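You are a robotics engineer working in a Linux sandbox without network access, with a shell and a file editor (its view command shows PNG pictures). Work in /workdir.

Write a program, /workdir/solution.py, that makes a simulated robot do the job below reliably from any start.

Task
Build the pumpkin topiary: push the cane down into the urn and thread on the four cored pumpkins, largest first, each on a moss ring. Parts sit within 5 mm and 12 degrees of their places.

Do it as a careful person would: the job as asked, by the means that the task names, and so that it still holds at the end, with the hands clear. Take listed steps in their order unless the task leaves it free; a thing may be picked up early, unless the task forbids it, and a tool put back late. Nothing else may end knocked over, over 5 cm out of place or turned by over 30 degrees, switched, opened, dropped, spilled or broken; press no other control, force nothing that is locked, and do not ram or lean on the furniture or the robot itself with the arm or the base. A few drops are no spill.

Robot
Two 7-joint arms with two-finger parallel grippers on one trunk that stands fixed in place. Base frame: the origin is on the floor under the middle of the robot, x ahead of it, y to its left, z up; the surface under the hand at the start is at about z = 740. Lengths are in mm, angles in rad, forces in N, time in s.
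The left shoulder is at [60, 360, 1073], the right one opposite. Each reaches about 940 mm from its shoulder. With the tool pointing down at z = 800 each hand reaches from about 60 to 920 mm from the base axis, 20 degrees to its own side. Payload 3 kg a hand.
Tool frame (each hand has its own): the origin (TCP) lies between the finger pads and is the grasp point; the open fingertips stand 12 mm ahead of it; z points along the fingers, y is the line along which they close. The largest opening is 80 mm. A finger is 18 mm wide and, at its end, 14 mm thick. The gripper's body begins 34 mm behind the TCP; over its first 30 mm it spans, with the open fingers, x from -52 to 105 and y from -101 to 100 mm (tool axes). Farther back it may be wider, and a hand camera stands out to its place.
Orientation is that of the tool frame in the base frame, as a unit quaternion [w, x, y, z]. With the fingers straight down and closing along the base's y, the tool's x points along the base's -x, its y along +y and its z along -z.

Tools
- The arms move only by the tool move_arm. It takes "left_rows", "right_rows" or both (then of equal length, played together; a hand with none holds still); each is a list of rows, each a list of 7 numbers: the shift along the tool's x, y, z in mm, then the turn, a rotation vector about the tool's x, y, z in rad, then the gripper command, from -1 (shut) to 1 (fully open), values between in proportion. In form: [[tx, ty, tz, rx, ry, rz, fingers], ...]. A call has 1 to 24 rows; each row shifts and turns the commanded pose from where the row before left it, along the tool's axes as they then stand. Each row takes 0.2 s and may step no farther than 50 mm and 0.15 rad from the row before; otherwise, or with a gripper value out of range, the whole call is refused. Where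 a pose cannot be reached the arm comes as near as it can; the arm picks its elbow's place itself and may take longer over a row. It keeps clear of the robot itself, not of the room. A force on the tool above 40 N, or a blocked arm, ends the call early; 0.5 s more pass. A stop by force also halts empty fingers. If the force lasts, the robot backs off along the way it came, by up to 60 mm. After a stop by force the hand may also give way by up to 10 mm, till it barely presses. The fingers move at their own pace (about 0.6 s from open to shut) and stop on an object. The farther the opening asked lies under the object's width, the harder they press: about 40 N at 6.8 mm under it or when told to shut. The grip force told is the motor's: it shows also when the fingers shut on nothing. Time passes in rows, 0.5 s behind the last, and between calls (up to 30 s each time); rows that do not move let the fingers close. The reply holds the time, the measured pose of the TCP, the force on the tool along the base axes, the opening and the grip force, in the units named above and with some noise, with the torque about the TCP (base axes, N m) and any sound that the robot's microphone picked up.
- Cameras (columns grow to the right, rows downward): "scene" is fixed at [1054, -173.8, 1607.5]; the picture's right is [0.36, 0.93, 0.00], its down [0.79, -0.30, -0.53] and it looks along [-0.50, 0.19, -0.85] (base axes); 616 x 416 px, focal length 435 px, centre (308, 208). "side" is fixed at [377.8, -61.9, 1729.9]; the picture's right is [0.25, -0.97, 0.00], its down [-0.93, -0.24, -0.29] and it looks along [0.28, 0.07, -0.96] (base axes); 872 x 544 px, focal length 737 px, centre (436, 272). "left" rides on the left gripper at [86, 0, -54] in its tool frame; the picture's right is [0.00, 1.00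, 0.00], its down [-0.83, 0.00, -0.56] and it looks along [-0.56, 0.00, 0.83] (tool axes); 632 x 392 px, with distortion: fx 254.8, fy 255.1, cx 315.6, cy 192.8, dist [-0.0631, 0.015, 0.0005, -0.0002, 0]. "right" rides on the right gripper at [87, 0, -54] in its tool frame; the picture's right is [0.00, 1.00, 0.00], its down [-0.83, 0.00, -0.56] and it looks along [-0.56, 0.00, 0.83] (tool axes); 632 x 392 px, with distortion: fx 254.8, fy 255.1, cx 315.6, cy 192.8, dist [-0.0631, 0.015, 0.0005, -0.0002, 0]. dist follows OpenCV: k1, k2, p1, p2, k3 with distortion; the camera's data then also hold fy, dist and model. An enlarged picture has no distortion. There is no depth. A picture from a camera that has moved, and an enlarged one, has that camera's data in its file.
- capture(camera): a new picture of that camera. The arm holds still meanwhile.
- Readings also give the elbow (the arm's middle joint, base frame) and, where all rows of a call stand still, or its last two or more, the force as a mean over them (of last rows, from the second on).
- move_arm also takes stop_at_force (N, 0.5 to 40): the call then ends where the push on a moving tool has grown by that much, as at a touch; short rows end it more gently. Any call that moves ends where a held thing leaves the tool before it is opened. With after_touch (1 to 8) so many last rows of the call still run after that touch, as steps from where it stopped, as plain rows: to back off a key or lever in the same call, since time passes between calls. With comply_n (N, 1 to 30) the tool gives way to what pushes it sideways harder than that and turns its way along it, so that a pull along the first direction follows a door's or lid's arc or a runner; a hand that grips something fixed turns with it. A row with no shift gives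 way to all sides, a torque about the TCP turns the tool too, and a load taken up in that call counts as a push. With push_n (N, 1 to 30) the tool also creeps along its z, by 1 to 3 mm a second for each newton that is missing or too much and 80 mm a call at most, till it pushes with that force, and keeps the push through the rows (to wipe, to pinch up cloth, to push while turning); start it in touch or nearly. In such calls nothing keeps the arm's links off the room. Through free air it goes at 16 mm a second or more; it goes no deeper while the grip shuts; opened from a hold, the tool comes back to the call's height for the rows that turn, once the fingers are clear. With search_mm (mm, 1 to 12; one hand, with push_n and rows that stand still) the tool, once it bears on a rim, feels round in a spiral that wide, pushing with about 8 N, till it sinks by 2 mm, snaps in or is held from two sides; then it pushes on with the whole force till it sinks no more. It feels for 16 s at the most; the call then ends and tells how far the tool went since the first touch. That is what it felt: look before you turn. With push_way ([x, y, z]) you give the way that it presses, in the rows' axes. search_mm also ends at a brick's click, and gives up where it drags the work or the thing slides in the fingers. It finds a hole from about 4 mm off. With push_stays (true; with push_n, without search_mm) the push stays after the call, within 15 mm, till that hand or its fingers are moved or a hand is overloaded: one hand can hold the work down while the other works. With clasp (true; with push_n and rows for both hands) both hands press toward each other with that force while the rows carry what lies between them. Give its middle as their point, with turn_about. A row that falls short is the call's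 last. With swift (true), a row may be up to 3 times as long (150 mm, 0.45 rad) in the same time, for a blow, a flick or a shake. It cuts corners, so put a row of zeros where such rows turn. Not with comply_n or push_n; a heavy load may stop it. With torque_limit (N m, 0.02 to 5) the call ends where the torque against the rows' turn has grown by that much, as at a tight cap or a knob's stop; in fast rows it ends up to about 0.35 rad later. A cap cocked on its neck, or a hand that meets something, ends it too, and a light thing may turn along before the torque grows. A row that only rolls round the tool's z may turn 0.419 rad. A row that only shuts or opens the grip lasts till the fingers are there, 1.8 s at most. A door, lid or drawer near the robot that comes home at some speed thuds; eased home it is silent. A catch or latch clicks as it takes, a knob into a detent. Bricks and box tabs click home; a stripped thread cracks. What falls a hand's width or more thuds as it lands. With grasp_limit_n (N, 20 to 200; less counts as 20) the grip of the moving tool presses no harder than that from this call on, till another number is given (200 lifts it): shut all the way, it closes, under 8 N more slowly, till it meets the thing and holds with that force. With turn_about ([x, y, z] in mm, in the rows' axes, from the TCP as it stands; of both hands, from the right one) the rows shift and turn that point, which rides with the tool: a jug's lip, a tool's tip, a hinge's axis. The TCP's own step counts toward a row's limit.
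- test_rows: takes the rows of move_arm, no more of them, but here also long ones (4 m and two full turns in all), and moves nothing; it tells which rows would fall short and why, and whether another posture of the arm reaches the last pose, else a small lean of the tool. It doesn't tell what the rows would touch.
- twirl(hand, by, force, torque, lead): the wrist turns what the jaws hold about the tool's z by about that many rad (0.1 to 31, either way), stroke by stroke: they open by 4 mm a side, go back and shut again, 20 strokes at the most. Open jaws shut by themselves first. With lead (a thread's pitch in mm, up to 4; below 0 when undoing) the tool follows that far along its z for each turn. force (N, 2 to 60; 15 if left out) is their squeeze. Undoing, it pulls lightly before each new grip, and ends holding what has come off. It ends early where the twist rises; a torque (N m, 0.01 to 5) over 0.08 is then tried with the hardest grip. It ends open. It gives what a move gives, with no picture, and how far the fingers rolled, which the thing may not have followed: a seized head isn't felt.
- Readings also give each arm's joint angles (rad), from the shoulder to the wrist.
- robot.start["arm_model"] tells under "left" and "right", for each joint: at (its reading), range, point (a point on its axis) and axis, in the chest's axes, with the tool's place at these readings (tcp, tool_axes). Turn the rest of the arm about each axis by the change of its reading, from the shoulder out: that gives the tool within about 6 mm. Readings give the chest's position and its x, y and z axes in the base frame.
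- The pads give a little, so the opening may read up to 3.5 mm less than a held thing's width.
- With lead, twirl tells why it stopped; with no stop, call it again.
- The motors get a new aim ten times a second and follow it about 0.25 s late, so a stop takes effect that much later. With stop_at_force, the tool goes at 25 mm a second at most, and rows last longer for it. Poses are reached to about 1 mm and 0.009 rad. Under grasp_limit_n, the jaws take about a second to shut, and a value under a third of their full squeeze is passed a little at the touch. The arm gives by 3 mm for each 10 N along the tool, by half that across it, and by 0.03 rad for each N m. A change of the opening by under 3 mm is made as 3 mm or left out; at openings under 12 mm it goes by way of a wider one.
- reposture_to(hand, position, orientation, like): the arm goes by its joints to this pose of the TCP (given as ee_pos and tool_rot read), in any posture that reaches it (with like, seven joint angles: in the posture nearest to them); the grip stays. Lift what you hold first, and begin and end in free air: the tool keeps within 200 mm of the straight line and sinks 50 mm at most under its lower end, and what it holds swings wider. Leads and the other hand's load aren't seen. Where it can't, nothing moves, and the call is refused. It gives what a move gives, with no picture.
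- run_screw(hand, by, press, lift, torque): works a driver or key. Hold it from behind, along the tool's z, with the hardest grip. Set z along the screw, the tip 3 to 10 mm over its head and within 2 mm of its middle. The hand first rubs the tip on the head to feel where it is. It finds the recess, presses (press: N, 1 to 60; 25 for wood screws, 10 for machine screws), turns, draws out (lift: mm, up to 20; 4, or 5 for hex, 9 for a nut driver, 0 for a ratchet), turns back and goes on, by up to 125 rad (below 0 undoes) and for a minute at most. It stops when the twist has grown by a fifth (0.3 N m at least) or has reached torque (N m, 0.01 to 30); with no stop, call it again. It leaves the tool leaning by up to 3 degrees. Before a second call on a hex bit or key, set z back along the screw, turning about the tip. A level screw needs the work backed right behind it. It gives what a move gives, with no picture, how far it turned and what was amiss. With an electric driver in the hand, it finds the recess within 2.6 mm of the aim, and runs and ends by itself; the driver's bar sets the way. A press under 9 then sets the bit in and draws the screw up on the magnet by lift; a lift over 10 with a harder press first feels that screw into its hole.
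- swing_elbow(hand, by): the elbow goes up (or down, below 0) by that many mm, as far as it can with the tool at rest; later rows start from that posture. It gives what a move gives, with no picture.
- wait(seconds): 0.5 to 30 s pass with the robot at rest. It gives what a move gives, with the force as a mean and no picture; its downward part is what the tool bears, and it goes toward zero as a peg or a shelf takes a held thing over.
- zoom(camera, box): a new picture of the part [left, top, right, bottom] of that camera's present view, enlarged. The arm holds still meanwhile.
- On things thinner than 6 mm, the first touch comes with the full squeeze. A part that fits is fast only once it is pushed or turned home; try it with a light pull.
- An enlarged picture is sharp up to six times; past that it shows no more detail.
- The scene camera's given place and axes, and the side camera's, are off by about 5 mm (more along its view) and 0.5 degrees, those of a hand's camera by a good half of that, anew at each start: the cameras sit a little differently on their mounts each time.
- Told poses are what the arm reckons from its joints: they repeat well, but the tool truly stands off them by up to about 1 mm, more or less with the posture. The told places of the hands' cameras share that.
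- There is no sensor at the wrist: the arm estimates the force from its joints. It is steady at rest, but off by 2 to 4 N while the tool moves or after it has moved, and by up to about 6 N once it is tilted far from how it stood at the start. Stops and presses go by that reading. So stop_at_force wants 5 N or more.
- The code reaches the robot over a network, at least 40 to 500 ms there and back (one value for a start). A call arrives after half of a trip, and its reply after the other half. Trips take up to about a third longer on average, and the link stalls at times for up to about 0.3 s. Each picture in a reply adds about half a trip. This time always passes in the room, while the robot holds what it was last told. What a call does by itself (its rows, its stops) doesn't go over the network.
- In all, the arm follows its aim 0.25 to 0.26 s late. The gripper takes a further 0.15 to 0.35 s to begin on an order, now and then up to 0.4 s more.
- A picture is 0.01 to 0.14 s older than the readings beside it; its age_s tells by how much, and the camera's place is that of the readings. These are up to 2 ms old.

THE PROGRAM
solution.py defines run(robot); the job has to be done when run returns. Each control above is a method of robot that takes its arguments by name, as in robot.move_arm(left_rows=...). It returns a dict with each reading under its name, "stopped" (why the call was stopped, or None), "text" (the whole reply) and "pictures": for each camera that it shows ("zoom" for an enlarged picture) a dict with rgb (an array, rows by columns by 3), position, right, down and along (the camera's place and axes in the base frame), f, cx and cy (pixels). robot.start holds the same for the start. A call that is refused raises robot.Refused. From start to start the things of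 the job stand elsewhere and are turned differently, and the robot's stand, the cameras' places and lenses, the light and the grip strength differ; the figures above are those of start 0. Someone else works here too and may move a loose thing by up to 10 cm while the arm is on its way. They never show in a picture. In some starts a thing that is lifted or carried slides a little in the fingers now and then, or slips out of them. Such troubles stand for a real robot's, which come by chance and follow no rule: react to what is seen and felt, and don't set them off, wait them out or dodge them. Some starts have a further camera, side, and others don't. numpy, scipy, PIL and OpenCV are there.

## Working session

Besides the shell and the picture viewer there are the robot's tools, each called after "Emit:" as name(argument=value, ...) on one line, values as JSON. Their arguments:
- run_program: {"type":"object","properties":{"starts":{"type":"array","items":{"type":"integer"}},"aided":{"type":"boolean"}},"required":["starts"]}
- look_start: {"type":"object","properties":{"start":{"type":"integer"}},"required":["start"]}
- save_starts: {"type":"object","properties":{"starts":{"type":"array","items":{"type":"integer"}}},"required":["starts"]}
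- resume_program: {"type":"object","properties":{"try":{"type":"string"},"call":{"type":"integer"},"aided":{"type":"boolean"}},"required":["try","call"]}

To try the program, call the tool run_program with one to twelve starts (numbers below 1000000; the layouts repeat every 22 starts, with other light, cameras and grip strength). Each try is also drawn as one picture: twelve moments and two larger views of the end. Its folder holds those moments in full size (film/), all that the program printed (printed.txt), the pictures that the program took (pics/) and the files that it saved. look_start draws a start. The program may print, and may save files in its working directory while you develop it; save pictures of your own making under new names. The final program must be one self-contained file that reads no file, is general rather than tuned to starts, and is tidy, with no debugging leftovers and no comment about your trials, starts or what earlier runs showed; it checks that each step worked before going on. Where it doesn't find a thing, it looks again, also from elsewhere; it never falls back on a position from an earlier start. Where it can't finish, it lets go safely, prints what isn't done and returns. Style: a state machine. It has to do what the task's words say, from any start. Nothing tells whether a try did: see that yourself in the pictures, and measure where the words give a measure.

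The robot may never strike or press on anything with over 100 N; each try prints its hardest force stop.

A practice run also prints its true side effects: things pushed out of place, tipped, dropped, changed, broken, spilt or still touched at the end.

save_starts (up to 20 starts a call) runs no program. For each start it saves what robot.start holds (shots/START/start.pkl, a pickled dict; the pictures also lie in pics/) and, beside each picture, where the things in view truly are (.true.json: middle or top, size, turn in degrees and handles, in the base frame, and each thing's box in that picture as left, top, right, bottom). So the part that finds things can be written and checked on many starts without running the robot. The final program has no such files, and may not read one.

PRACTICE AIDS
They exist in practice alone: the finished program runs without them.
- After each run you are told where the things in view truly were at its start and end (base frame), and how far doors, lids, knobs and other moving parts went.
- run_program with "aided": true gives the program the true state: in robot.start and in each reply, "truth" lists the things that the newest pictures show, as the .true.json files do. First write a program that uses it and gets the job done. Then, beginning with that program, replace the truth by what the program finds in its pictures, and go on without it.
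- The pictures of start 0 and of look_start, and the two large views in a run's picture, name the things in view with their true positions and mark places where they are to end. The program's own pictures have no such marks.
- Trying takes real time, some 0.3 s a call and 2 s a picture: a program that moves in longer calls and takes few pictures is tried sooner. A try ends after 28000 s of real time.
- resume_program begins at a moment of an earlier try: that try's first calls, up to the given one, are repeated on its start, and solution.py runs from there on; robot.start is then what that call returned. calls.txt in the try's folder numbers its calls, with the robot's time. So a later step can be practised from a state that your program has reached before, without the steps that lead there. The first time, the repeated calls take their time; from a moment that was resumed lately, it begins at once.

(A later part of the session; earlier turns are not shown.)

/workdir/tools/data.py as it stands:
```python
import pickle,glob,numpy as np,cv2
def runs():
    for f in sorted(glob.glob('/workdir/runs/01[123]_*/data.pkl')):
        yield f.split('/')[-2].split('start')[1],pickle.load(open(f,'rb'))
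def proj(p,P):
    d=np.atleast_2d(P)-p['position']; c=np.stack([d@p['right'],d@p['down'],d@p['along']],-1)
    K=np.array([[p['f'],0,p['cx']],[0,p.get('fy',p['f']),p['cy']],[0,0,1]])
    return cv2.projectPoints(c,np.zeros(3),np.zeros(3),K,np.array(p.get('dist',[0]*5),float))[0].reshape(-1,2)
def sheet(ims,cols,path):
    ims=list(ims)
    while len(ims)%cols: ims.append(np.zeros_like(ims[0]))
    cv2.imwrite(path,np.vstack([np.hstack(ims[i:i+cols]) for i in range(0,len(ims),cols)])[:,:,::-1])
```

```bash
cd /workdir && cat src/d_survey.py src/e_cane.py src/h_look.py
```

```text
# ---------------------------------------------------------------------------------------------
# The whole table in wide pictures
# ---------------------------------------------------------------------------------------------

@dataclass
class Board:
    centre: np.ndarray
    yaw: float

    def place(self, ahead, left):
        """The point on the board that lies this far from its middle."""
        return self.centre + np.multiply.outer(ahead, level(self.yaw)) + np.multiply.outer(left, level(self.yaw + 90))

    def local(self, points):
        return ((points - self.centre) @ about(2, self.yaw))[..., :2]

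    def inset(self, points):
        """How far inside the board's edge the points lie; below zero outside."""
        over = np.abs(self.local(points)) - BOARD_HALF
        return -np.linalg.norm(np.maximum(over, 0), axis=-1) - np.minimum(over.max(-1), 0)

    def near(self, points):
        """Whether the points lie over the part of the table round the board."""
        ahead, left = np.moveaxis(self.local(points), -1, 0)
        return (ahead > -200) & (ahead < 350) & (left > -600) & (left < 440)


def table_grid(z, step):
    return Grid([760, 50, z], [320, 640], step)


def table_map(views, grid, measure):
    """The highest value of measure(brightness, redness, yellowness) that any view gives on the grid."""
    best = np.zeros(grid.shape, np.float32)
    for view in views:
        seen = view.sees(grid.points, 2)
        if seen.any():
            window = ndimage.find_objects(seen.astype(int))[0]
            colours = log_colours(view.sample(grid.points[window]), 0.7)
            best[window] = np.maximum(best[window], measure(*colours) * seen[window])
    return best


def peaks(grid, image, least, apart):
    """The points where the image peaks above least, highest first."""
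    top = (image == ndimage.maximum_filter(image, round(2 * apart / grid.step))) & (image > least)
    found = []
    for point in grid.point(np.argwhere(top)[np.argsort(-image[top])]):
        if all(norm(point - other) > apart for other in found):
            found.append(point)
    return found


def find_board(views):
    """The board, as the rectangle that is redder than the table all along its edge; or None."""
    grid = table_grid(BOARD_Z, 2.0)
    maps = [(log_colours(view.sample(grid.points), 1.0)[1], view.sees(grid.points, 2)) for view in views]
    run = np.linspace(-0.95, 0.95, 30)
    rim = np.concatenate([np.stack(pair, -1) for s in (-1, 1) for pair in ((run, s + 0 * run), (s + 0 * run, run))])
    out = np.where(np.abs(rim) == 1, rim, 0)

    def contrast(x, gap):
        board, total, count = Board(at_height(x, BOARD_Z), x[2]), 0.0, 0
        inner, outer = (board.place(*(rim * BOARD_HALF + side * gap * out).T) for side in (-1, 1))
        for redness, seen in maps:
            both = grid.read(seen, inner, 0) & grid.read(seen, outer, 0)
            total += (np.clip(grid.read(redness, inner) - grid.read(redness, outer), -0.1, 0.15) * both).sum()
            count += both.sum()
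        return total / max(count, len(rim))

    trials = [(x, y, 0) for x in range(640, 821, 20) for y in range(-160, 261, 20)]
    x = max(trials, key=lambda x: contrast(x, 22))
    for gap in (20, 8, 3):
        x = optimize.minimize(lambda x: -contrast(x, gap), x, method='Nelder-Mead', options=dict(
            initial_simplex=x + np.r_[np.zeros((1, 3)), np.diag([gap, gap, gap / 5])], xatol=0.2, fatol=1e-3)).x
    return Board(at_height(x, BOARD_Z), x[2]) if contrast(x, 6) > 0.06 else None


def find_urns(views, board):
    """Places that look like the urn's round, dark green foam, the likeliest first."""
    grid = table_grid(FOAM_Z, 2.0)
    foam = table_map(views, grid, lambda bright, redness, yellowness:
                     ramp(redness, -0.12, -0.25) * ramp(yellowness, 0.0, 0.15) * ramp(yellowness, 0.8, 0.6))
    share = cv2.filter2D(foam, -1, disc(40 / grid.step) / disc(40 / grid.step).sum())
    return peaks(grid, share * (board.inset(grid.points) > -150), 0.25, 60)


def pale_texture(bright, redness, yellowness):
    """High where edges run in all directions on a pale ground, unlike the board's grain."""
    vivid = (np.abs(redness - 0.08) > 0.27) | (np.abs(yellowness - 0.17) > 0.27) | (bright < np.median(bright) - 0.6)
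    pale = cv2.dilate(cv2.morphologyEx(vivid.astype(np.uint8), cv2.MORPH_OPEN, disc(3)), disc(4)) == 0
    down, across = np.gradient(bright)
    scale = pale / np.maximum(np.hypot(down, across), 0.08)
    a, b, c = (blur(product * scale ** 2, 11) for product in (down * down, down * across, across * across))
    return np.sqrt(np.maximum((a + c) / 2 - np.hypot((a - c) / 2, b), 0))


def sighted_part(view, guess, colour):
    """The part near guess as far as one picture tells it, taken to lie level; or None."""
    outline = trace_outline(view, guess, colour)
    if outline is None:
        return None
    centre = view.onto(outline.middle, at_height(guess, BOARD_Z + (6 if colour == 'green' else 15)))
    reach = outline.normals @ (view.position - centre)
    radius = (reach + reach[(outline.normals @ outline.normals.T).argmin(0)]).max() / 2
    kind = min((k for k in STACK if k.colour == colour), key=lambda k: abs(k.radius + 0.7 - radius))
    part = Part(kind, centre, UP, measured=False)
    part.dbg = (round(radius - kind.radius, 1), outline.hole is not None or outline.stem is not None) + outline.q
    return part if abs(kind.radius + 0.7 - radius) < 3.5 else None


def find_parts(views, board):
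    """The rings and pumpkins that these pictures show on the table, the surest first."""
    grid = table_grid(BOARD_Z + 14, 1.0)
    on_table = board.near(grid.points)
    parts = []
    for colour in ('green', 'orange', 'white'):
        if colour == 'white':
            spots = peaks(grid, table_map(views, grid, pale_texture) * on_table, 0.12, 25)[:14]
        else:
            share = table_map(views, grid, lambda bright, *hues: blur(colour_share(colour, *hues), 10))
            spots = peaks(grid, share * on_table, 0.35, 25)[:10]
        for spot in spots:
            steepest = sorted((v for v in views if v.sees(spot, 30)), key=lambda v: norm(v.position - spot))
            sighted = (sighted_part(view, spot, colour) for view in steepest[:4])
            part = next((p for p in sighted if p), None)
            if part and all(norm(part.centre - other.centre) > 25 for other in parts):
                parts.append(part)
    return parts


def cloth_heights(views, board, parts, grid):
    """How high the orange and blue cloth beside the board may reach, on this grid."""
    cloth = table_map(views, grid, lambda bright, redness, yellowness: (redness > 0.38) | (yellowness < -0.15)) > 0
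    cloth &= board.near(grid.points) & (board.inset(grid.points) < 0) & (board.local(grid.points)[..., 0] > -150)
    for part in parts:
        cloth &= np.linalg.norm((grid.points - part.centre)[..., :2], axis=-1) > part.kind.radius + 12
    cloth = cv2.morphologyEx(ndimage.binary_fill_holes(cloth).astype(np.uint8), cv2.MORPH_OPEN, disc(14 / grid.step))
    return TABLE_Z + cloth * np.minimum(28 + 0.7 * grid.step * ndimage.distance_transform_edt(cloth), 85)


# ---------------------------------------------------------------------------------------------
# The cane
# ---------------------------------------------------------------------------------------------

def olive_share(redness, yellowness):
    """How surely each pixel has the cane's colour."""
    return (ramp(yellowness, 0.28, 0.4) * ramp(yellowness, 0.95, 0.75)
            * ramp(redness, 0.17, 0.07) * ramp(redness, -0.32, -0.2))


def find_lying_cane(views, board):
    """The two ends of the longest thin olive line on the table, roughly; or None."""
    grid = table_grid(BOARD_Z + 10, 1.0)

    def measure(bright, redness, yellowness):
        olive = olive_share(blur(redness, 1), blur(yellowness, 1)).astype(np.float32)
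        return cv2.morphologyEx(olive, cv2.MORPH_TOPHAT, disc(9))

    lines = []
    for view in views:
        thin = (table_map([view], grid, measure) > 0.4) & board.near(grid.points)
        thin = cv2.erode(thin.astype(np.uint8), disc(1))
        found = cv2.HoughLinesP(thin, 1, np.pi / 360, 80, minLineLength=110, maxLineGap=14)
        lines += [] if found is None else [(view, grid.point(line.reshape(2, 2)[:, ::-1])) for line in found]
    lines.sort(key=lambda line: abs(norm(line[1][0] - line[1][1]) - CANE_LENGTH))
    for view, ends in lines[:12]:
        traced = trace_cane(view, *ends, slack=8)
        if traced is not None and abs(norm(traced[0] - traced[1]) - CANE_LENGTH) < 35:
            return traced
    return None


def trace_cane(view, a, b, slack):
    """Points on the lines of sight to the ends of the cane that runs within slack of a and b.

    Where something hides an end, the point is the last of the cane that shows. None if no cane is there.
    """
    middle, along, reach = (a + b) / 2, unit(b - a), norm(b - a) / 2
    grid = Grid(middle, [reach + slack + 30, slack + 12], 0.4, [along, unit(np.cross(along, middle - view.position))])
    seen = view.sees(grid.points, 1)
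    bright, redness, yellowness = log_colours(view.sample(grid.points), 1.2)
    edge = np.sqrt(sum(np.gradient(image, axis=1) ** 2 for image in (0.5 * bright, redness, yellowness)))
    edge = ndimage.maximum_filter1d(np.tanh(ndimage.uniform_filter1d(edge, 5, axis=0) / 0.04), 3, axis=1)
    radius = round(CANE_RADIUS / grid.step)
    olive = ndimage.uniform_filter1d(olive_share(redness, yellowness), 2 * radius - 1, axis=1)
    bar = np.minimum(np.roll(edge, radius, 1), np.roll(edge, -radius, 1)) * olive * seen

    rows = np.arange(grid.shape[0])
    share = (rows - grid.middle[0]) * grid.step / reach
    core = rows[np.abs(share) < 1][::5]

    def columns(offsets, rows):
        return grid.middle[1] + (offsets[..., :1] * (1 - share[rows]) + offsets[..., 1:] * (1 + share[rows])) / 2 / grid.step

    offsets = np.zeros(2)
    for span, step in ((slack, 1.0), (1.0, 0.2)):
        steps = np.arange(-span, span + step / 2, step)
        trials = offsets + np.stack(np.meshgrid(steps, steps), -1).reshape(-1, 2)
        at = columns(trials, core)
        scores = ndimage.map_coordinates(blur(bar, 1.5), [np.broadcast_to(core, at.shape), at], order=1).mean(1)
        offsets = trials[scores.argmax()]

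    def along_line(image, width):
        return ndimage.map_coordinates(ndimage.uniform_filter1d(image, width, axis=1), [rows, columns(offsets, rows)], order=1)

    sure = along_line(bar, 1) > 0.3
    if sure.sum() * grid.step < 0.6 * reach:
        return None
    hues = np.stack([along_line(redness, radius), along_line(yellowness, radius)], -1)
    like = ramp(np.linalg.norm(hues - np.median(hues[sure], axis=0), axis=1), 0.22, 0.1) * along_line(1.0 * seen, 1)
    total = np.r_[0, np.cumsum(like * (0.7 + 0.3 * ndimage.maximum_filter1d(sure, 25)) - 0.45)]
    last = (total - np.minimum.accumulate(total)).argmax()
    first = total[:last + 1].argmin()
    ends = []
    for row, inward in ((first, along), (last - 1, -along)):
        end = grid.point([row, columns(offsets, [row])[0]])
        slant = np.radians(angle_between(along, end - view.position))
        ends.append(end + inward * (CANE_RADIUS - 0.6) * min(abs(1 / np.tan(slant)), 3))
    return np.array(ends)


def fit_cane(traces):
    """The cane's two ends from (view, traced ends) pairs taken from different sides."""
    eyes = np.array([view.position for view, _ in traces])
    planes = unit([np.cross(*(ends - view.position)) for view, ends in traces])
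    along = np.linalg.svd(planes)[2][-1]
    rough = [crossing(eyes, np.array([ends[end] for _, ends in traces]) - eyes) for end in (0, 1)]
    return np.array([np.linalg.lstsq(np.vstack([planes, along]), np.r_[(planes * eyes).sum(1), along @ end], rcond=None)[0]
                     for end in rough])


def find_tip(view, guess):
    """The middle of the standing cane's chamfered top near guess, or None."""
    away = heading(guess - view.position)
    rim = circle(guess - UP, CANE_RADIUS, angles=np.linspace(away - 90, away + 90, 37))
    sides = [np.linspace(end, end - 12 * UP, 25) for end in rim[[0, -1]]]
    middle, fit = match_edges(view, guess, [circle(guess, CANE_RADIUS - 1), rim, rim, *sides], 22, 0.3, 0.06)
    find_tip.fit = fit
    return view.onto(middle, guess) if fit > 0.3 else None
# ---------------------------------------------------------------------------------------------
# Going and looking
# ---------------------------------------------------------------------------------------------

# Places for a camera: (heading from the arm's bearing, elevation, distance, yaw of the hand, its lean).
MOUNT_VIEWS = ((0, 52, 330, 0, 0), (0, 52, 330, 40, 0), (35, 50, 300, 25, 0), (50, 56, 190, 0, 0),
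               (0, 65, 190, 0, 20), (0, 42, 200, 0, -15), (-50, 56, 190, 0, 0), (-35, 50, 300, -25, 0),
               (0, 52, 330, -40, 0), (0, 35, 300, 0, -20))
PART_VIEWS = tuple((way, elevation, distance, -way / 2, lean) for elevation, lean in ((62, 0), (76, 15), (50, 0))
                   for way in (-42, 42, 0, -80, 80, -120, 120) for distance in (270, 340, 420))
CANE_VIEWS = tuple((0, elevation, distance, 0, lean) for elevation, lean in ((52, 0), (88, -15), (40, 10), (75, 0), (105, -35))
                   for distance in (290, 370))
SIDE_VIEWS = tuple((way, elevation, distance, 0, 50 - elevation) for elevation in (35, 48)
                   for way in (-35, 25, -5, -65, 55, -95, 85) for distance in (260, 340))


class Crew:
    """Moves the arms along planned routes and takes pictures from planned places."""

    def __init__(self, planner):
        self.planner = planner

    def go(self, arm, goal):
        path = self.planner.route(arm, goal)
        if path is None:
            raise Trouble(f'the {arm.side} arm finds no free way')
        self.travel(arm, path)

    @staticmethod
    def travel(arm, path):
        arm.glide(path)
        if norm(arm.pose.p - path[-1].p) > 6 or norm(rotation_vector(arm.pose.R.T @ path[-1].R)) > 0.06:
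            raise Trouble(f'the {arm.side} arm did not get there')

    def park(self, arm):
        home = Pose(np.array([380.0, 340.0 * arm.outward, 1130.0]), pointing(0))
        if norm(arm.pose.p - home.p) > 20:
            self.go(arm, home)

    def make_way(self, arm):
        """Parks the other arm, unless it holds something."""
        other = self.planner.other(arm)
        if other.load is None:
            self.park(other)

    def close_ups(self, arm, points, around, places, skip=(), apart=28):
        """Close-ups of the points from one place after another, each this many degrees from those before."""
        points = np.reshape(points, (-1, 3))
        target, eyes = points.mean(0), []
        self.make_way(arm)
        for way, elevation, distance, yaw, lean in places:
            bearing, rise = arm.bearing(target) + way, np.radians(elevation)
            eye = target + distance * (np.sin(rise) * UP - np.cos(rise) * level(bearing))
            pose = Pose.bringing(CAMERA_AT, eye, pointing(bearing + yaw, lean))
            if (all(angle_between(eye - target, other - target) >= apart for other in eyes)
                    and arm.camera(pose).sees(points, 20).all() and self.planner.in_sight(arm, eye, target, skip)):
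                path = self.planner.route(arm, pose)
                if path:
                    self.travel(arm, path)
                    eyes.append(eye)
                    yield arm.close_up(points, around)

    def measure_part(self, part, skip=()):
        """The part as close-ups from two or three sides show it, or None."""
        colour, outlines = part.kind.colour, []
        for arm in self.planner.nearest_first(part.centre):
            for view in itertools.islice(self.close_ups(arm, part.centre, 52, PART_VIEWS, [part, *skip]), 3):
                outlines += filter(None, [trace_outline(view, part.centre, colour)])
                marked = colour == 'green' or any(o.hole is not None or o.stem is not None for o in outlines)
                if len(outlines) >= 2 and marked:
                    found = fit_part(outlines[-3:], colour, self.planner.scene.board)
                    if found and (found.flat or len(outlines) >= 3):
                        return found
            if not outlines:
                break
        return None

    def measure_cane(self, arm, ends, places, slack, skip=()):
        """The ends of the cane near these, from two sides, and the pictures; or None."""
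        traces = []
        for view in itertools.islice(self.close_ups(arm, ends, 30, places, skip, apart=34), 4):
            traced = trace_cane(view, *ends, slack)
            if traced is not None:
                traces.append((view, traced))
            if len(traces) == 2:
                return fit_cane(traces), [view for view, _ in traces]
        return None, []
```

```bash
cd /workdir && cat src/f_arm.py
```

```text
# ---------------------------------------------------------------------------------------------
# The arms
# ---------------------------------------------------------------------------------------------

CAMERA_AT = np.array([86.0, 0.0, -54.0])
CAMERA_AXES = np.array([[0.0, 1.0, 0.0], [-0.8275, 0.0, -0.5615], [-0.5615, 0.0, 0.8275]]).T
FULL_OPENING = 80.0
TIP_VIEW = np.array([12.0, 0.0, 95.0])  # in the tool's frame: in the camera's sight, past any held part


class Trouble(Exception):
    """A step did not go as planned."""


@dataclass(frozen=True)
class Pose:
    p: np.ndarray
    R: np.ndarray

    @classmethod
    def bringing(cls, local, point, R):
        """The pose with orientation R that brings the tool's point local to this point."""
        return cls(point - R @ local, R)

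    def at(self, local):
        return self.p + np.asarray(local, float) @ self.R.T

    def local(self, points):
        return (points - self.p) @ self.R

    def moved(self, shift):
        return Pose(self.p + shift, self.R)

    def back(self, distance):
        return self.moved(-distance * self.R[:, 2])

    def towards(self, goal, step=40.0):
        """Evenly spaced poses from here to the goal, without this one."""
        turn = rotation_vector(self.R.T @ goal.R)
        count = max(1, int(np.ceil(max(norm(goal.p - self.p) / step, norm(turn) / 0.12))))
        return [Pose(self.p + (goal.p - self.p) * t, self.R @ rotation(turn * t)) for t in np.arange(1, count + 1) / count]


def pointing(yaw, lean=0.0):
    """The tool pointing down, then tipped by lean toward the heading yaw; its camera looks that way."""
    return about(2, yaw) @ np.diag([-1.0, 1.0, -1.0]) @ about(1, -lean)


class Kinematics:
    SPARE = np.array([0.1, 0.1, 0.1, 0.1, 0.1, 0.12, 0.15])
    STRAIGHTEST = 0.75

    def __init__(self, model, chest):
        self.zero = np.array(model['at'], float)
        self.points = np.array(model['point'], float) + chest
        self.axes = unit(model['axis'])
        self.tool = Pose(np.array(model['tcp'], float) + chest, np.array(model['tool_axes'], float).T)
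        self.low, self.high = np.array(model['range'], float).T + [self.SPARE, -self.SPARE]
        self.low[3] = self.STRAIGHTEST
        self.shoulder = self.points[0]
        self.sense = self.axes[0, 2]  # the arms are mirror images

    def forward(self, q):
        """The tool's pose, and a point on each joint's axis, and the axes."""
        R, shift, points, axes = np.eye(3), np.zeros(3), [], []
        for point, axis, angle in zip(self.points, self.axes, q - self.zero):
            points.append(R @ point + shift)
            axes.append(R @ axis)
            R = R @ rotation(axis * angle)
            shift = points[-1] - R @ point
        return Pose(R @ self.tool.p + shift, R @ self.tool.R), np.array(points), np.array(axes)

    def inverse(self, pose, q):
        """The joint angles nearest to q for this pose, or None."""
        for _ in range(30):
            tool, points, axes = self.forward(q)
            error = np.r_[(pose.p - tool.p) / 300, cv2.Rodrigues(pose.R @ tool.R.T)[0].ravel()]
            if norm(error) < 3e-3:
                return q
            jacobian = np.vstack([np.cross(axes, tool.p - points).T / 300, axes.T])
            change = jacobian.T @ np.linalg.solve(jacobian @ jacobian.T + 2e-3 * np.eye(6), error)
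            q = q + change * min(1.0, 0.35 / np.abs(change).max())
        return None

    def allowed(self, q, slack=0.0):
        return q is not None and bool(((q >= self.low - slack) & (q <= self.high + slack)).all())

    def posture(self, pose):
        """The natural joint angles for this pose, or None if it is out of reach."""
        wrist = pose.at([0, 0, -207]) - self.shoulder
        if norm(wrist) > 815:
            return None
        q = np.array([self.sense * np.radians(heading(wrist)), 0.45, 0.0, 1.6, 0.0, 1.1, 0.0])
        turn = self.forward(q)[0].R.T @ pose.R
        q[6] = self.sense * np.arctan2(turn[1, 0] - turn[0, 1], turn[0, 0] + turn[1, 1])
        q = self.inverse(pose, q)
        if q is not None:
            middle = (self.low[6] + self.high[6]) / 2
            q[6] = middle + (q[6] - middle + np.pi) % (2 * np.pi) - np.pi
        return q if self.allowed(q) else None

    def link_balls(self, q):
        """Balls [x, y, z, radius] that cover the arm from the elbow to the wrist."""
        elbow, wrist = self.forward(q)[1][3:5]
        return np.c_[elbow + np.linspace(0, 1, 8)[:, None] * (wrist - elbow), np.linspace(72, 62, 8)]


def box_balls(low, high, radius, spacing):
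    """Balls [x, y, z, radius] that line a box from inside."""
    lines = [np.linspace(a + radius, b - radius, 2 + int((b - a - 2 * radius) / spacing)) for a, b in zip(low, high)]
    points = np.stack(np.meshgrid(*lines, indexing='ij'), -1)
    shell = np.ones(points.shape[:3], bool)
    shell[1:-1, 1:-1, 1:-1] = False
    return np.c_[points[shell], np.full(shell.sum(), radius)]


def placed(pose, balls):
    return np.c_[pose.at(balls[:, :3]), balls[:, 3]]


def gap(balls, others):
    return (spatial.distance.cdist(balls[:, :3], others[:, :3]) - balls[:, 3:] - others[:, 3]).min()


HAND_BALLS = np.vstack([
    box_balls([-20, -101, -62], [20, 101, -34], 7, 14),
    [[0, y, z, 28 - abs(y) / 10] for y in range(-80, 81, 20) for z in (-72, -95)],
    box_balls([-53, -17, -82], [-27, 17, -44], 4, 12),
    placed(Pose(CAMERA_AT, CAMERA_AXES), box_balls([-13, -12, -27], [13, 12, 0], 3, 10)),
    np.linspace([82, 0, -72, 6], [30, 0, -93, 6], 8),
    [[0, y, -128, 22] for y in (-80, -55, 55, 80)],
    [[0, 0, z, radius] for z, radius in ((-135, 46), (-160, 48), (-185, 56), (-215, 60), (-250, 56))]])


def hand_balls(opening):
    """Balls in the tool's frame that cover the hand with its fingers open this far."""
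    fingers = [[x, side * (opening / 2 + y), z, 2.0] for side in (-1, 1) for x in (-7, 7)
               for z, thick in ((10, 14), (2, 15), (-8, 18), (-18, 22), (-28, 26)) for y in (2, thick / 2, thick - 2)]
    return np.vstack([fingers, HAND_BALLS])


@dataclass
class Load:
    """What a hand holds, in the tool's frame. For the cane, kind is None. The axis points to its top."""
    kind: Kind
    centre: np.ndarray
    axis: np.ndarray

    @property
    def inverted(self):
        return self.kind is not None and self.axis[2] > 0

    @property
    def lean(self):
        """How the hand leans when the load is upright."""
        return float(np.degrees(np.arctan2(-self.axis[0], -self.axis[2])))

    @property
    def foot(self):
        return self.centre - self.axis * (CANE_LENGTH / 2 if self.kind is None else self.kind.half)

    def turned_over(self):
        return Load(self.kind, self.centre, -self.axis)

    def upright(self, yaw):
        """The tool's orientation with this heading in which the load stands upright."""
        R = pointing(yaw, self.lean)
        return tilting(R @ self.axis).T @ R

    def headroom(self):
        """How far the cane may stand out above the part's middle before it nears the hand."""
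        return next((length for length in range(0, 180, 2)
                     if gap(np.r_[self.centre + length * self.axis, CANE_RADIUS][None], HAND_BALLS) < 1), 180) - 5

    def balls(self):
        if self.kind is None:
            return np.c_[self.foot + np.linspace(0, CANE_LENGTH, 15)[:, None] * self.axis, np.full(15, CANE_RADIUS)]
        core = circle(self.centre, self.kind.radius - self.kind.half, self.axis, range(0, 360, 45))
        return np.c_[core, np.full(8, self.kind.half + 1)]


class Arm:
    """One arm with its hand and camera."""

    def __init__(self, robot, side, readings):
        self.robot, self.side, self.readings = robot, side, readings
        self.outward = 1 if side == 'left' else -1
        self.kinematics = Kinematics(robot.start['arm_model'][side], np.array(robot.start['chest position'], float))
        self.lens = robot.start['pictures'][side]
        self.mount = np.zeros(6)
        self.opening = FULL_OPENING
        self.load = None

    @property
    def pose(self):
        w, x, y, z = self.readings[self.side + '_tool_rot']
        return Pose(np.array(self.readings[self.side + '_ee_pos'], float), Rotation.from_quat([x, y, z, w]).as_matrix())

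    @property
    def joints(self):
        return np.array(self.readings[self.side + '_joint angles'], float)

    @property
    def width(self):
        return self.readings[self.side + '_grip_width']

    def bearing(self, point):
        """The heading from the shoulder to this point."""
        return heading(point - self.kinematics.shoulder)

    def balls(self):
        """The hand as it is now, with what it holds, in the tool's frame."""
        hand = hand_balls(self.width)
        return hand if self.load is None else np.vstack([hand, self.load.balls()])

    def body(self):
        """The hand and the forearm as they are now, in the base frame."""
        return np.vstack([placed(self.pose, self.balls()), self.kinematics.link_balls(self.joints)])

    def send(self, rows, **options):
        """Plays the rows; returns why they were stopped, or None."""
        for first in range(0, len(rows), 24):
            reply = self.robot.move_arm(**{self.side + '_rows': [
                [float(v) for v in row] + [self.opening / 40 - 1] for row in rows[first:first + 24]]}, **options)
            self.readings.update(reply)
            if reply['stopped']:
                return reply['stopped']
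        return None

    def follow(self, poses, **options):
        """Moves through these poses; returns why it was stopped, or None."""
        rows, here = [], self.pose
        for goal in poses:
            for pose in here.towards(goal, 45.0):
                rows.append(np.r_[here.local(pose.p), rotation_vector(here.R.T @ pose.R)])
                here = pose
        stopped = self.send(rows, **options)
        if self.load and self.width < (4.0 if self.load.kind is None else 1.2 * self.load.kind.half):
            self.load = None
            raise Trouble(f'the {self.side} hand lost what it held')
        return stopped

    def glide(self, poses):
        """Moves through free air."""
        stopped = self.follow(poses)
        if stopped:
            raise Trouble(f'the {self.side} arm was stopped: {stopped}')

    def feel(self, goal, force=9.0, step=5.0):
        """Moves slowly straight to the goal; tells whether it touched something on the way."""
        return bool(self.follow(self.pose.towards(goal, step), stop_at_force=force))

    def settle(self, goal):
        """Moves the short way to the goal and takes up what is left over."""
        self.glide(self.pose.towards(goal, 20.0))
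        for _ in range(2):
            if norm(self.pose.p - goal.p) > 0.6 or norm(rotation_vector(self.pose.R.T @ goal.R)) > 0.006:
                self.glide([goal])

    def fingers(self, opening):
        self.opening = min(opening, FULL_OPENING)
        self.send([np.zeros(6)])

    def camera(self, pose=None):
        """The hand's camera with the tool at this pose, for telling what it would see."""
        pose = pose or self.pose
        right, down, along = (pose.R @ CAMERA_AXES).T
        return View(dict(self.lens, position=pose.at(CAMERA_AT), right=right, down=down, along=along), self.mount)

    def picture(self):
        return View(self.robot.capture(camera=self.side)['pictures'][self.side], self.mount)

    def zoom(self, low, high):
        """An enlarged picture of the part of the view between these corners, in pixels."""
        size = self.camera().size
        box = np.r_[np.clip(low, 0, size - 30), np.clip(high, 30, size)]
        return View(self.robot.zoom(camera=self.side, box=[int(v) for v in box])['pictures']['zoom'], self.mount)

    def close_up(self, points, around):
        """An enlarged picture of these points and what lies this far round them."""
        camera = self.camera()
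        corners = np.array([[-1, -1, 0], [1, -1, 0], [-1, 1, 0], [1, 1, 0]]) @ camera.axes.T * around
        uv = camera.pixels(np.reshape(points, (-1, 1, 3)) + corners).reshape(-1, 2)
        return self.zoom(uv.min(0), uv.max(0))
```

```bash
cd /workdir && cat src/g_plan.py tools/devhook.py tools/lib.py tools/build.py
```

```text
# ---------------------------------------------------------------------------------------------
# What stands where, and ways round it
# ---------------------------------------------------------------------------------------------

THREADING_LEAN = -45  # the camera then looks down the bore, and the cane passes the hand's body


class Scene:
    """What is known of the things on the table, and the room they take."""

    def __init__(self):
        self.grid = table_grid(BOARD_Z, 2.0)
        self.ground = np.full(self.grid.shape, URN_RIM_Z + 20)
        self.board = None
        self.hole = None          # the middle of the urn's hole
        self.lying = None         # the cane's ends while it lies loose
        self.standing = False     # the cane stands in the urn
        self.stacked = 0          # how many parts are on the cane
        self.parts = []           # the loose parts

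    def set_ground(self, heights):
        """Takes these heights beside the board, and adds the board with the cane's two rests."""
        ahead, left = np.moveaxis(self.board.local(self.grid.points), -1, 0)
        self.ground = np.where(self.board.inset(self.grid.points) > -2, BOARD_Z, heights)
        self.ground[(np.abs(ahead - REST_AHEAD) < 19) & (np.abs(np.abs(left) - REST_LEFT) < 9)] = REST_Z + 2

    def seat(self, index):
        """Where the middle of this part of the stack belongs."""
        return at_height(self.hole, SEAT_Z[index])

    def posts(self, skip=()):
        """The things as upright cylinders [x, y, radius, top, room to leave round it]."""
        posts = [[*part.centre[:2], part.kind.radius + 1, part.top, 2] for part in self.parts if part not in skip]
        if self.hole is not None:
            posts.append([*self.hole[:2], URN_RADIUS, URN_RIM_Z, 3])
        if self.lying is not None and 'cane' not in skip:
            posts += [[x, y, 8, z + CANE_RADIUS, 2] for x, y, z in np.linspace(*self.lying, 16)]
        if self.standing and 'stack' not in skip:
            posts.append([*self.hole[:2], 12, CANE_TOP_Z, 8])
            posts += [[*self.hole[:2], kind.radius + 4, z + kind.half + 10, 8] for kind, z in zip(STACK[:self.stacked], SEAT_Z)]
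        return np.array(posts).reshape(-1, 5)

    def room(self, balls, skip=()):
        """The room to spare round these balls; below zero they come too near something."""
        centres, radii = balls[:, :3], balls[:, 3]
        room = (centres[:, 2] - radii - self.grid.read(self.ground, centres, 0)).min() - 1.5
        posts = self.posts(skip)
        if len(posts):
            aside = spatial.distance.cdist(centres[:, :2], posts[:, :2]) - posts[:, 2]
            above = centres[:, 2:] - posts[:, 3]
            gap = np.hypot(np.maximum(aside, 0), np.maximum(above, 0)) + np.minimum(np.maximum(aside, above), 0)
            room = min(room, (gap - radii[:, None] - posts[:, 4]).min())
        if self.board is not None:
            left = centres[:, 1] - self.board.centre[1]
            bench = np.hypot(np.maximum(BENCH_LEFT - left, 0), np.maximum(self.board.centre[0] - 40 - centres[:, 0], 0))
            room = min(room, (left - WALL_LEFT - radii).min(), (bench - radii).min())
        return room


@dataclass
class Grasp:
    arm: Arm
    pose: Pose
    opening: float
    load: Load

    @property
    def approach(self):
        return self.pose.back(70)

    @property
    def width(self):
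        return 2 * (CANE_RADIUS if self.load.kind is None else self.load.kind.radius)


class Planner:
    """Finds reachable poses and paths that keep the arms clear of the things and of each other."""

    def __init__(self, scene, arms):
        self.scene, self.arms = scene, arms

    def other(self, arm):
        return self.arms[1 - self.arms.index(arm)]

    def nearest_first(self, point):
        return sorted(self.arms, key=lambda arm: norm(point - arm.kinematics.shoulder))

    def room(self, arm, poses, balls, skip=()):
        """The least room to spare at these poses; far below zero if one is out of reach."""
        room = np.inf
        for pose in poses:
            room = min(room, self.scene.room(placed(pose, balls), skip))
            if room < 0:
                return room
        for pose in poses:
            q = arm.kinematics.posture(pose)
            if q is None:
                return -np.inf
            room = min(room, self.scene.room(arm.kinematics.link_balls(q), skip))
        return room

    def in_sight(self, arm, eye, target, skip=()):
        """Whether neither a thing nor the other arm stands between this arm's camera and the target."""
        line = np.c_[target + np.linspace(0.15, 0.9, 16)[:, None] * (eye - target), np.full(16, 8.0)]
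        return self.scene.room(line, skip) > 0 and gap(line, self.other(arm).body()) > 0

    def route(self, arm, goal):
        """Poses that take the arm to the goal, over whatever is in the way; or None."""
        kinematics, start, obstacle = arm.kinematics, arm.pose, self.other(arm).body()
        balls, last = arm.balls(), kinematics.posture(goal)
        if last is None:
            return None

        def room(pose, q):
            body = np.vstack([placed(pose, balls), kinematics.link_balls(q)])
            return min(self.scene.room(body), gap(body, obstacle) - 15)

        def raised(pose, z):
            inward = -level(arm.bearing(pose.p))
            options = (Pose(at_height(pose.p, z) + inward * pull, pose.R) for pull in range(0, 161, 20))
            return pose if z <= pose.p[2] else next((p for p in options if kinematics.posture(p) is not None), pose)

        def clear(path):
            q = arm.joints
            for pose in path:
                q = kinematics.inverse(pose, q)
                wanted = min([12] + [spare - 1 + 0.15 * norm(pose.p - end.p) for end, spare in ends])
                if not kinematics.allowed(q, 0.07) or room(pose, q) < wanted:
                    return False
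            return True

        ends = [(start, room(start, arm.joints)), (goal, room(goal, last))]
        if ends[1][1] < 0:
            return None
        step = 30.0 if arm.load else 40.0
        for z in (0, 900, 980, 1060, 1130):
            a, b = raised(start, z), raised(goal, z)
            count = int(max(norm(b.p - a.p) / step, np.abs(last - arm.joints).max() / 0.11)) + 1
            across = [Pose(a.p + (b.p - a.p) * t, kinematics.forward(arm.joints + (last - arm.joints) * t)[0].R)
                      for t in np.arange(1, count) / count] + [b]
            up = [] if a is start else start.towards(a, step) + [a]
            down = [] if b is goal else [b] + b.towards(goal, step)
            if clear(up + across + down):
                return up + across + down
        return None

    def best(self, options, enough=6):
        """Of (cost, maker) pairs, what the cheapest maker gives; less room counts as cost.

        A maker gives (room, thing). Only the cheapest few that have room are compared.
        """
        found = []
        for cost, make in sorted(options, key=lambda option: option[0]):
            room, thing = make()
            if room >= 0:
                found.append((cost + max(0.0, 6 - room) / 4, thing))
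                if len(found) == enough:
                    break
        return min(found, key=lambda pair: pair[0])[1] if found else None

    def fit_grasp(self, arm, R, point, width, axis, kind, skip):
        """The room beside the fingers in the deepest grasp with orientation R at this point, and that grasp."""
        low_edge = np.clip(-2 * R[2, 0], -1, 1)
        for margin in (10.0, 7.0, 5.0, 4.0, 2.4)[2 * (kind is RING):]:
            held = np.array([low_edge * max(0.0, 9 - margin), 0.0, 12 - margin])
            pose = Pose.bringing(held, point, R)
            for spread in (16, 9):
                balls = hand_balls(min(width + spread, FULL_OPENING))
                room = self.room(arm, [pose, pose.back(25), pose.back(70)], balls, skip)
                if room >= 0:
                    spare = min(self.scene.room(placed(pose.moved(6 * UP), balls), skip), spread / 2, 2 * margin - 4)
                    return max(spare, 0), Grasp(arm, pose, width + spread, Load(kind, held, axis @ R))
                if room == -np.inf:
                    return room, None
        return room, None

    def part_grasp(self, part, holds, skip=()):
        """The best grasp of a ring or pumpkin in one of these ways of holding it: (arm, lean, cost)."""
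        top = part.axis if part.axis[2] >= 0 else -part.axis
        options = []
        for arm, lean, cost in holds:
            for turn in range(-180, 180, 15):
                R = tilting(top) @ pointing(arm.bearing(part.centre) + turn, lean)
                slant = angle_between(R[:, 2], -UP)
                stretch = norm(part.centre - 207 * R[:, 2] - arm.kinematics.shoulder)
                if slant < 52:
                    options.append((cost + abs(turn) / 150 + slant / 40 + max(stretch, 600) / 200, functools.partial(
                        self.fit_grasp, arm, R, part.centre, 2 * part.kind.radius, part.axis, part.kind, [part, *skip])))
        return self.best(options)

    def moving_grasp(self, part, skip=()):
        """A grasp for carrying the part to another place."""
        leans = (0, 12, -15, 24, -30, 33, -45, 48, 54, -57)
        return self.part_grasp(part, [(arm, lean, abs(lean) / 30) for arm in self.arms for lean in leans], skip)

    def threading_grasp(self, part, leans=(THREADING_LEAN,)):
        """A grasp from which the part can be threaded."""
        holds = [(arm, lean, abs(lean - THREADING_LEAN) / 10) for arm in self.arms for lean in leans
                 if self.threading(arm, Load(part.kind, np.zeros(3), pointing(0, lean)[2])) is not None]
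        return self.part_grasp(part, holds)

    def threading(self, arm, load):
        """The heading with which this arm can thread the load, or None."""
        top = at_height(self.scene.hole, CANE_TOP_Z)
        lowest = max(SEAT_Z[self.scene.stacked], CANE_TOP_Z - load.headroom())
        for turn in (100, 130, 70, 160, 40, 0, -40) if load.lean < -20 else (0, 20, -20, 45, -45, 90):
            yaw = arm.bearing(top) + arm.outward * turn
            R = load.upright(yaw)
            poses = [Pose.bringing(load.centre, at_height(top, z), R) for z in (lowest, CANE_TOP_Z + 60)]
            if self.room(arm, poses + [Pose.bringing(TIP_VIEW, top, R)], hand_balls(FULL_OPENING), ['stack']) > 0:
                return yaw
        return None

    def free_spots(self, kind, near):
        """Spots on the board for a part's middle, those that are free, near and easy to reach first."""
        scene, posts = self.scene, self.scene.posts()
        shoulder = self.nearest_first(scene.hole)[0].kinematics.shoulder
        spots = []
        for ahead in range(-95, 96, 19):
            for left in range(-210, 211, 21):
                spot = scene.board.place(ahead, left) + kind.half * UP
                free = min((np.linalg.norm(posts[:, :2] - spot[:2], axis=1) - posts[:, 2]).min(),
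                           np.hypot(ahead - REST_AHEAD, abs(left) - REST_LEFT) - 20) - kind.radius
                cost = (norm(spot - near) / 300 + max(0, 35 - free) / 12 + max(0, norm((spot - shoulder)[:2]) - 720) / 25
                        + max(0, 135 - norm((spot - scene.hole)[:2])) / 20 + max(0, 60 - scene.board.inset(spot)) / 30)
                if free > 10:
                    spots.append((cost, spot))
        return [spot for _, spot in sorted(spots, key=lambda pair: pair[0])]

    def setting_down(self, arm, load, near):
        """The pose that sets the load down at a free spot, if possible one from which it can be threaded."""
        load = load.turned_over() if load.inverted else load
        balls, found = hand_balls(2 * load.kind.radius + 14), []
        for tilt in (0, 12, 24):
            lean = load.lean - np.sign(load.lean) * tilt
            lift = load.kind.extent(np.cos(np.radians(tilt))) - load.kind.half
            for spot in self.free_spots(load.kind, near)[:60]:
                poses = (Pose.bringing(load.centre, spot + lift * UP, pointing(arm.bearing(spot) + turn, lean))
                         for turn in (0, 45, -45, 90, -90, 135, -135, 180))
                pose = next((p for p in poses if self.room(arm, [p.moved(2 * UP), p.moved(60 * UP)], balls) >= 0), None)
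                if pose is not None:
                    found.append(pose)
                    if self.threading_grasp(Part(load.kind, spot, UP, True)):
                        return pose
                    if len(found) == 20:
                        break
            if found:
                return found[0]
        return None

    def handing_over(self, giver):
        """A pose in which the giver offers its upside-down load, and the other hand's grasp of it."""
        taker, load = self.other(giver), giver.load
        opening, held = min(2 * load.kind.radius + 24, FULL_OPENING), np.array([0.0, 0.0, 2.0])
        for z, back, roll, cross in itertools.product((910, 960, 1010, 1080), (80, 130), (45, -45, 0, 90, -90), (90, -90)):
            point = np.array([self.scene.board.centre[0] - back, 0.0, z])
            facing = pointing(90 * giver.outward, -90) @ about(2, roll)
            offer = Pose.bringing(load.centre, point, facing @ about(1, -load.turned_over().lean))
            take = Pose.bringing(held, point, facing @ about(0, 180) @ about(2, cross))
            giving, taking = hand_balls(opening), hand_balls(opening)
            if (self.room(giver, [offer, offer.back(70)], giving) > 10 and self.room(taker, [take, take.back(70)], taking) > 10
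                    and gap(placed(offer, hand_balls(giver.width)), placed(take, taking)) > 3):
                return offer, Grasp(taker, take, opening, Load(load.kind, held, -UP))
        return None

    def cane_grasp(self, ends):
        """The best grasp of the lying cane, a little above its middle, by an arm that can insert it."""
        options = []
        for rank, arm in enumerate(self.nearest_first(self.scene.hole)):
            for top in (unit(ends[1] - ends[0]), unit(ends[0] - ends[1])):
                for roll, shift in itertools.product((0, 12, -12, 22, -22, 32, -32), (18, 0, 36)):
                    down = rotation(top * np.radians(roll)) @ unit(top[2] * top - UP)

                    def make(arm=arm, top=top, shift=shift, R=np.c_[top, np.cross(down, top), down]):
                        room, grasp = self.fit_grasp(arm, R, ends.mean(0) + shift * top, 2 * CANE_RADIUS, top, None, ['cane'])
                        if grasp is None:
                            return room, None
                        grasp.load.centre[0] -= shift
                        return room if self.inserting(arm, grasp.load) is not None else -np.inf, grasp
                    options.append((2 * rank + abs(roll) / 25 + abs(shift - 18) / 30, make))
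        return self.best(options)

    def inserting(self, arm, load):
        """The heading with which this arm can hold the cane upright over the urn and in it, or None."""
        for inward in (70, 55, 85, 40, 100):
            yaw = 180 - arm.outward * inward
            poses = [Pose.bringing(load.foot, at_height(self.scene.hole, z), load.upright(yaw))
                     for z in (CANE_TOP_Z - CANE_LENGTH, URN_RIM_Z + 30)]
            if self.room(arm, poses + [poses[0].back(60)], hand_balls(40), ['cane']) > 0:
                return yaw
        return None

    def in_the_way(self):
        """A part that must be turned over, or moved away from the urn, before the cane stands; or None."""
        later = copy.copy(self.scene)
        later.lying, later.standing = None, True
        for part in self.scene.parts:
            later.stacked = max(index for index, kind in enumerate(STACK) if kind is part.kind)
            if (part.axis[2] < 0 or not Planner(later, self.arms).moving_grasp(part)) and self.moving_grasp(part):
                return part
        return None
# ---- development hooks: log states, record pictures ----
import pickle as _pk, sys as _sys, time as _time, traceback as _tb
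np.set_printoptions(precision=1, suppress=True, linewidth=200)
_LOG = open('log.txt', 'w', buffering=1)
_REC = []
_CTX = dict(state=None, job=None)
def log(*a): print(*a, file=_LOG)
def _truth(reply, *names):
    return [(t['name'][:6], t['centre'], t.get('tilt')) for t in reply.get('truth', []) if t['name'].startswith(names)]
class _Spy:
    def __init__(self, robot): self.r = robot; self.start = robot.start; self.Refused = robot.Refused; self.n = 0; self.last = robot.start
    def __getattr__(self, name):
        def call(**kw):
            reply = getattr(self.r, name)(**kw); self.n += 1; self.last = reply; job = _CTX['job']
            if name in ('zoom', 'capture'):
                arm = job.arms[kw['camera'] == 'right']; pic = reply['pictures'].get('zoom') or reply['pictures'][kw['camera']]
                pic = dict(pic); pic['rgb'] = cv2.imencode('.png', pic['rgb'])[1].tobytes()
                _REC.append(dict(n=self.n, state=_CTX['state'], caller=[f.name for f in _tb.extract_stack()[-7:-1]], pic=pic, side=arm.side, mount=arm.mount.copy(), pose=(arm.pose.p, arm.pose.R),
                    loads=[None if a.load is None else (a.load.kind and a.load.kind.name, a.load.centre, a.load.axis, a.pose.p, a.pose.R) for a in job.arms],
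                    hole=job.scene.hole, stacked=job.scene.stacked, truth=reply.get('truth'), lying=job.scene.lying,
                    board=job.scene.board and (job.scene.board.centre, job.scene.board.yaw),
                    part=job.part and (job.part.kind.name, job.part.centre.copy(), job.part.axis)))
            else:
                extra = [l for l in reply['text'].split('\n') if not l.startswith(('left', 'right', 'chest', 'time', 'stops so', 'truth'))]
                if extra or reply['stopped']:
                    s = 'left' if 'left_rows' in kw else 'right'
                    log('   call', self.n, s, reply['stopped'], [e[:120] for e in extra], reply[s + '_ee_pos'], reply[s + '_contact_force'])
            return reply
        return call
def _wrap(name):
    f = getattr(Job, name)
    @functools.wraps(f)
    def g(self):
        _CTX['state'] = name; t = _time.process_time(); n = self.robot.n
        try:
            nxt = f(self)
        except Trouble as e:
            log(f'{n} {name} TROUBLE {e}'); raise
        info = ''
        if name == 'survey': info = (self.scene.hole, self.scene.board, [a.mount * [1, 1, 1, 1e3, 1e3, 1e3] for a in self.arms])
        if name == 'take_stock': info = ([(p.kind.name[:2], p.centre, p.measured) for p in self.scene.parts], self.scene.lying)
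        if name == 'examine' and self.scene.parts: p = self.scene.parts[-1]; info = (self.part.kind.name[:2], self.part.centre, '->', p.kind.name[:2], p.centre, round(angle_between(p.axis, UP)), p.flat)
        if name in ('approach_part', 'approach_cane'): g_ = self.grasp; info = (self.part and (self.part.kind.name[:2], self.part.centre), g_.arm.side, 'lean', round(g_.load.lean), 'held', g_.load.centre, 'yaw', round(heading(-g_.pose.R[:, 0])))
        if name in ('pick', 'aim_cane', 'aim_part'): a = self.grasp.arm; info = (a.width, a.load.centre, a.load.axis * 57.3, 'foot', a.pose.at(a.load.foot))
        if name == 'plan_cane': info = self.scene.lying
        if name in ('check_stack', 'check_cane'): info = _truth(self.robot.last, 'iron', 'garden', STACK[self.scene.stacked - 1].name[:4])
        log(f'{n} {name} t={self.arms[0].readings["time_s"]:.0f} cpu={_time.process_time() - t:.1f}', str(info).replace('array', '').replace('np.float64', '').replace('\n', ''))
        return nxt
    setattr(Job, name, g)
import inspect as _inspect
for _n, _f in list(vars(Job).items()):
    if callable(_f) and _n not in ('run', '__init__', 'approach', 'grip') and len(_inspect.signature(_f).parameters) == 1 and not isinstance(_f, staticmethod): _wrap(_n)
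def run(robot):
    job = _CTX['job'] = Job(_Spy(robot))
    try:
        job.run()
    finally:
        _pk.dump(dict(rec=_REC, truth=robot.start.get('truth')), open('rec.pkl', 'wb'))
import glob,sys,pickle
sys.path.insert(0,'/workdir/tools')
for _f in sorted(glob.glob('/workdir/src/[a-z]_*.py')): exec(compile(open(_f).read(),_f,'exec'))
from data import runs,sheet
def recs(pattern):
    for f in sorted(glob.glob(f'/workdir/runs/{pattern}/rec.pkl')):
        d=pickle.load(open(f,'rb'))
        for r in d['rec']:
            r['run']=f.split('/')[-2]; yield r
def view_of(r):
    pic=dict(r['pic']); pic['rgb']=cv2.imdecode(np.frombuffer(pic['rgb'],np.uint8),1); return View(pic,r['mount'])
def shown(v,c,half,step,gain=1.0):
    g=Grid.facing(v,c,half,step); im=np.clip(v.sample(g.points)*gain,0,255).astype(np.uint8)*v.sees(g.points)[...,None]
    return g,np.ascontiguousarray(im.astype(np.uint8))
def mark(g,v,im,p,col=(255,0,0),r=3):
    n=unit(g.centre-v.position)
    for q in np.reshape(p,(-1,3)):
        q=v.position+(q-v.position)*((g.centre-v.position)@n)/((q-v.position)@n); i=g.index(q); cv2.circle(im,(int(round(i[1])),int(round(i[0]))),r,col,1)
def label(im,t): cv2.putText(im,t,(3,12),0,.4,(255,255,0),1)
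KINDS={k.name:k for k in STACK}
"""build.py [extra files]: src/* (+ extra dev files) -> solution.py"""
import glob,sys
text=''.join(open(f).read().rstrip('\n')+'\n\n\n' for f in sorted(glob.glob('/workdir/src/[a-z]_*.py'))+sys.argv[1:])
open('/workdir/solution.py','w').write(text.rstrip('\n')+'\n')
```

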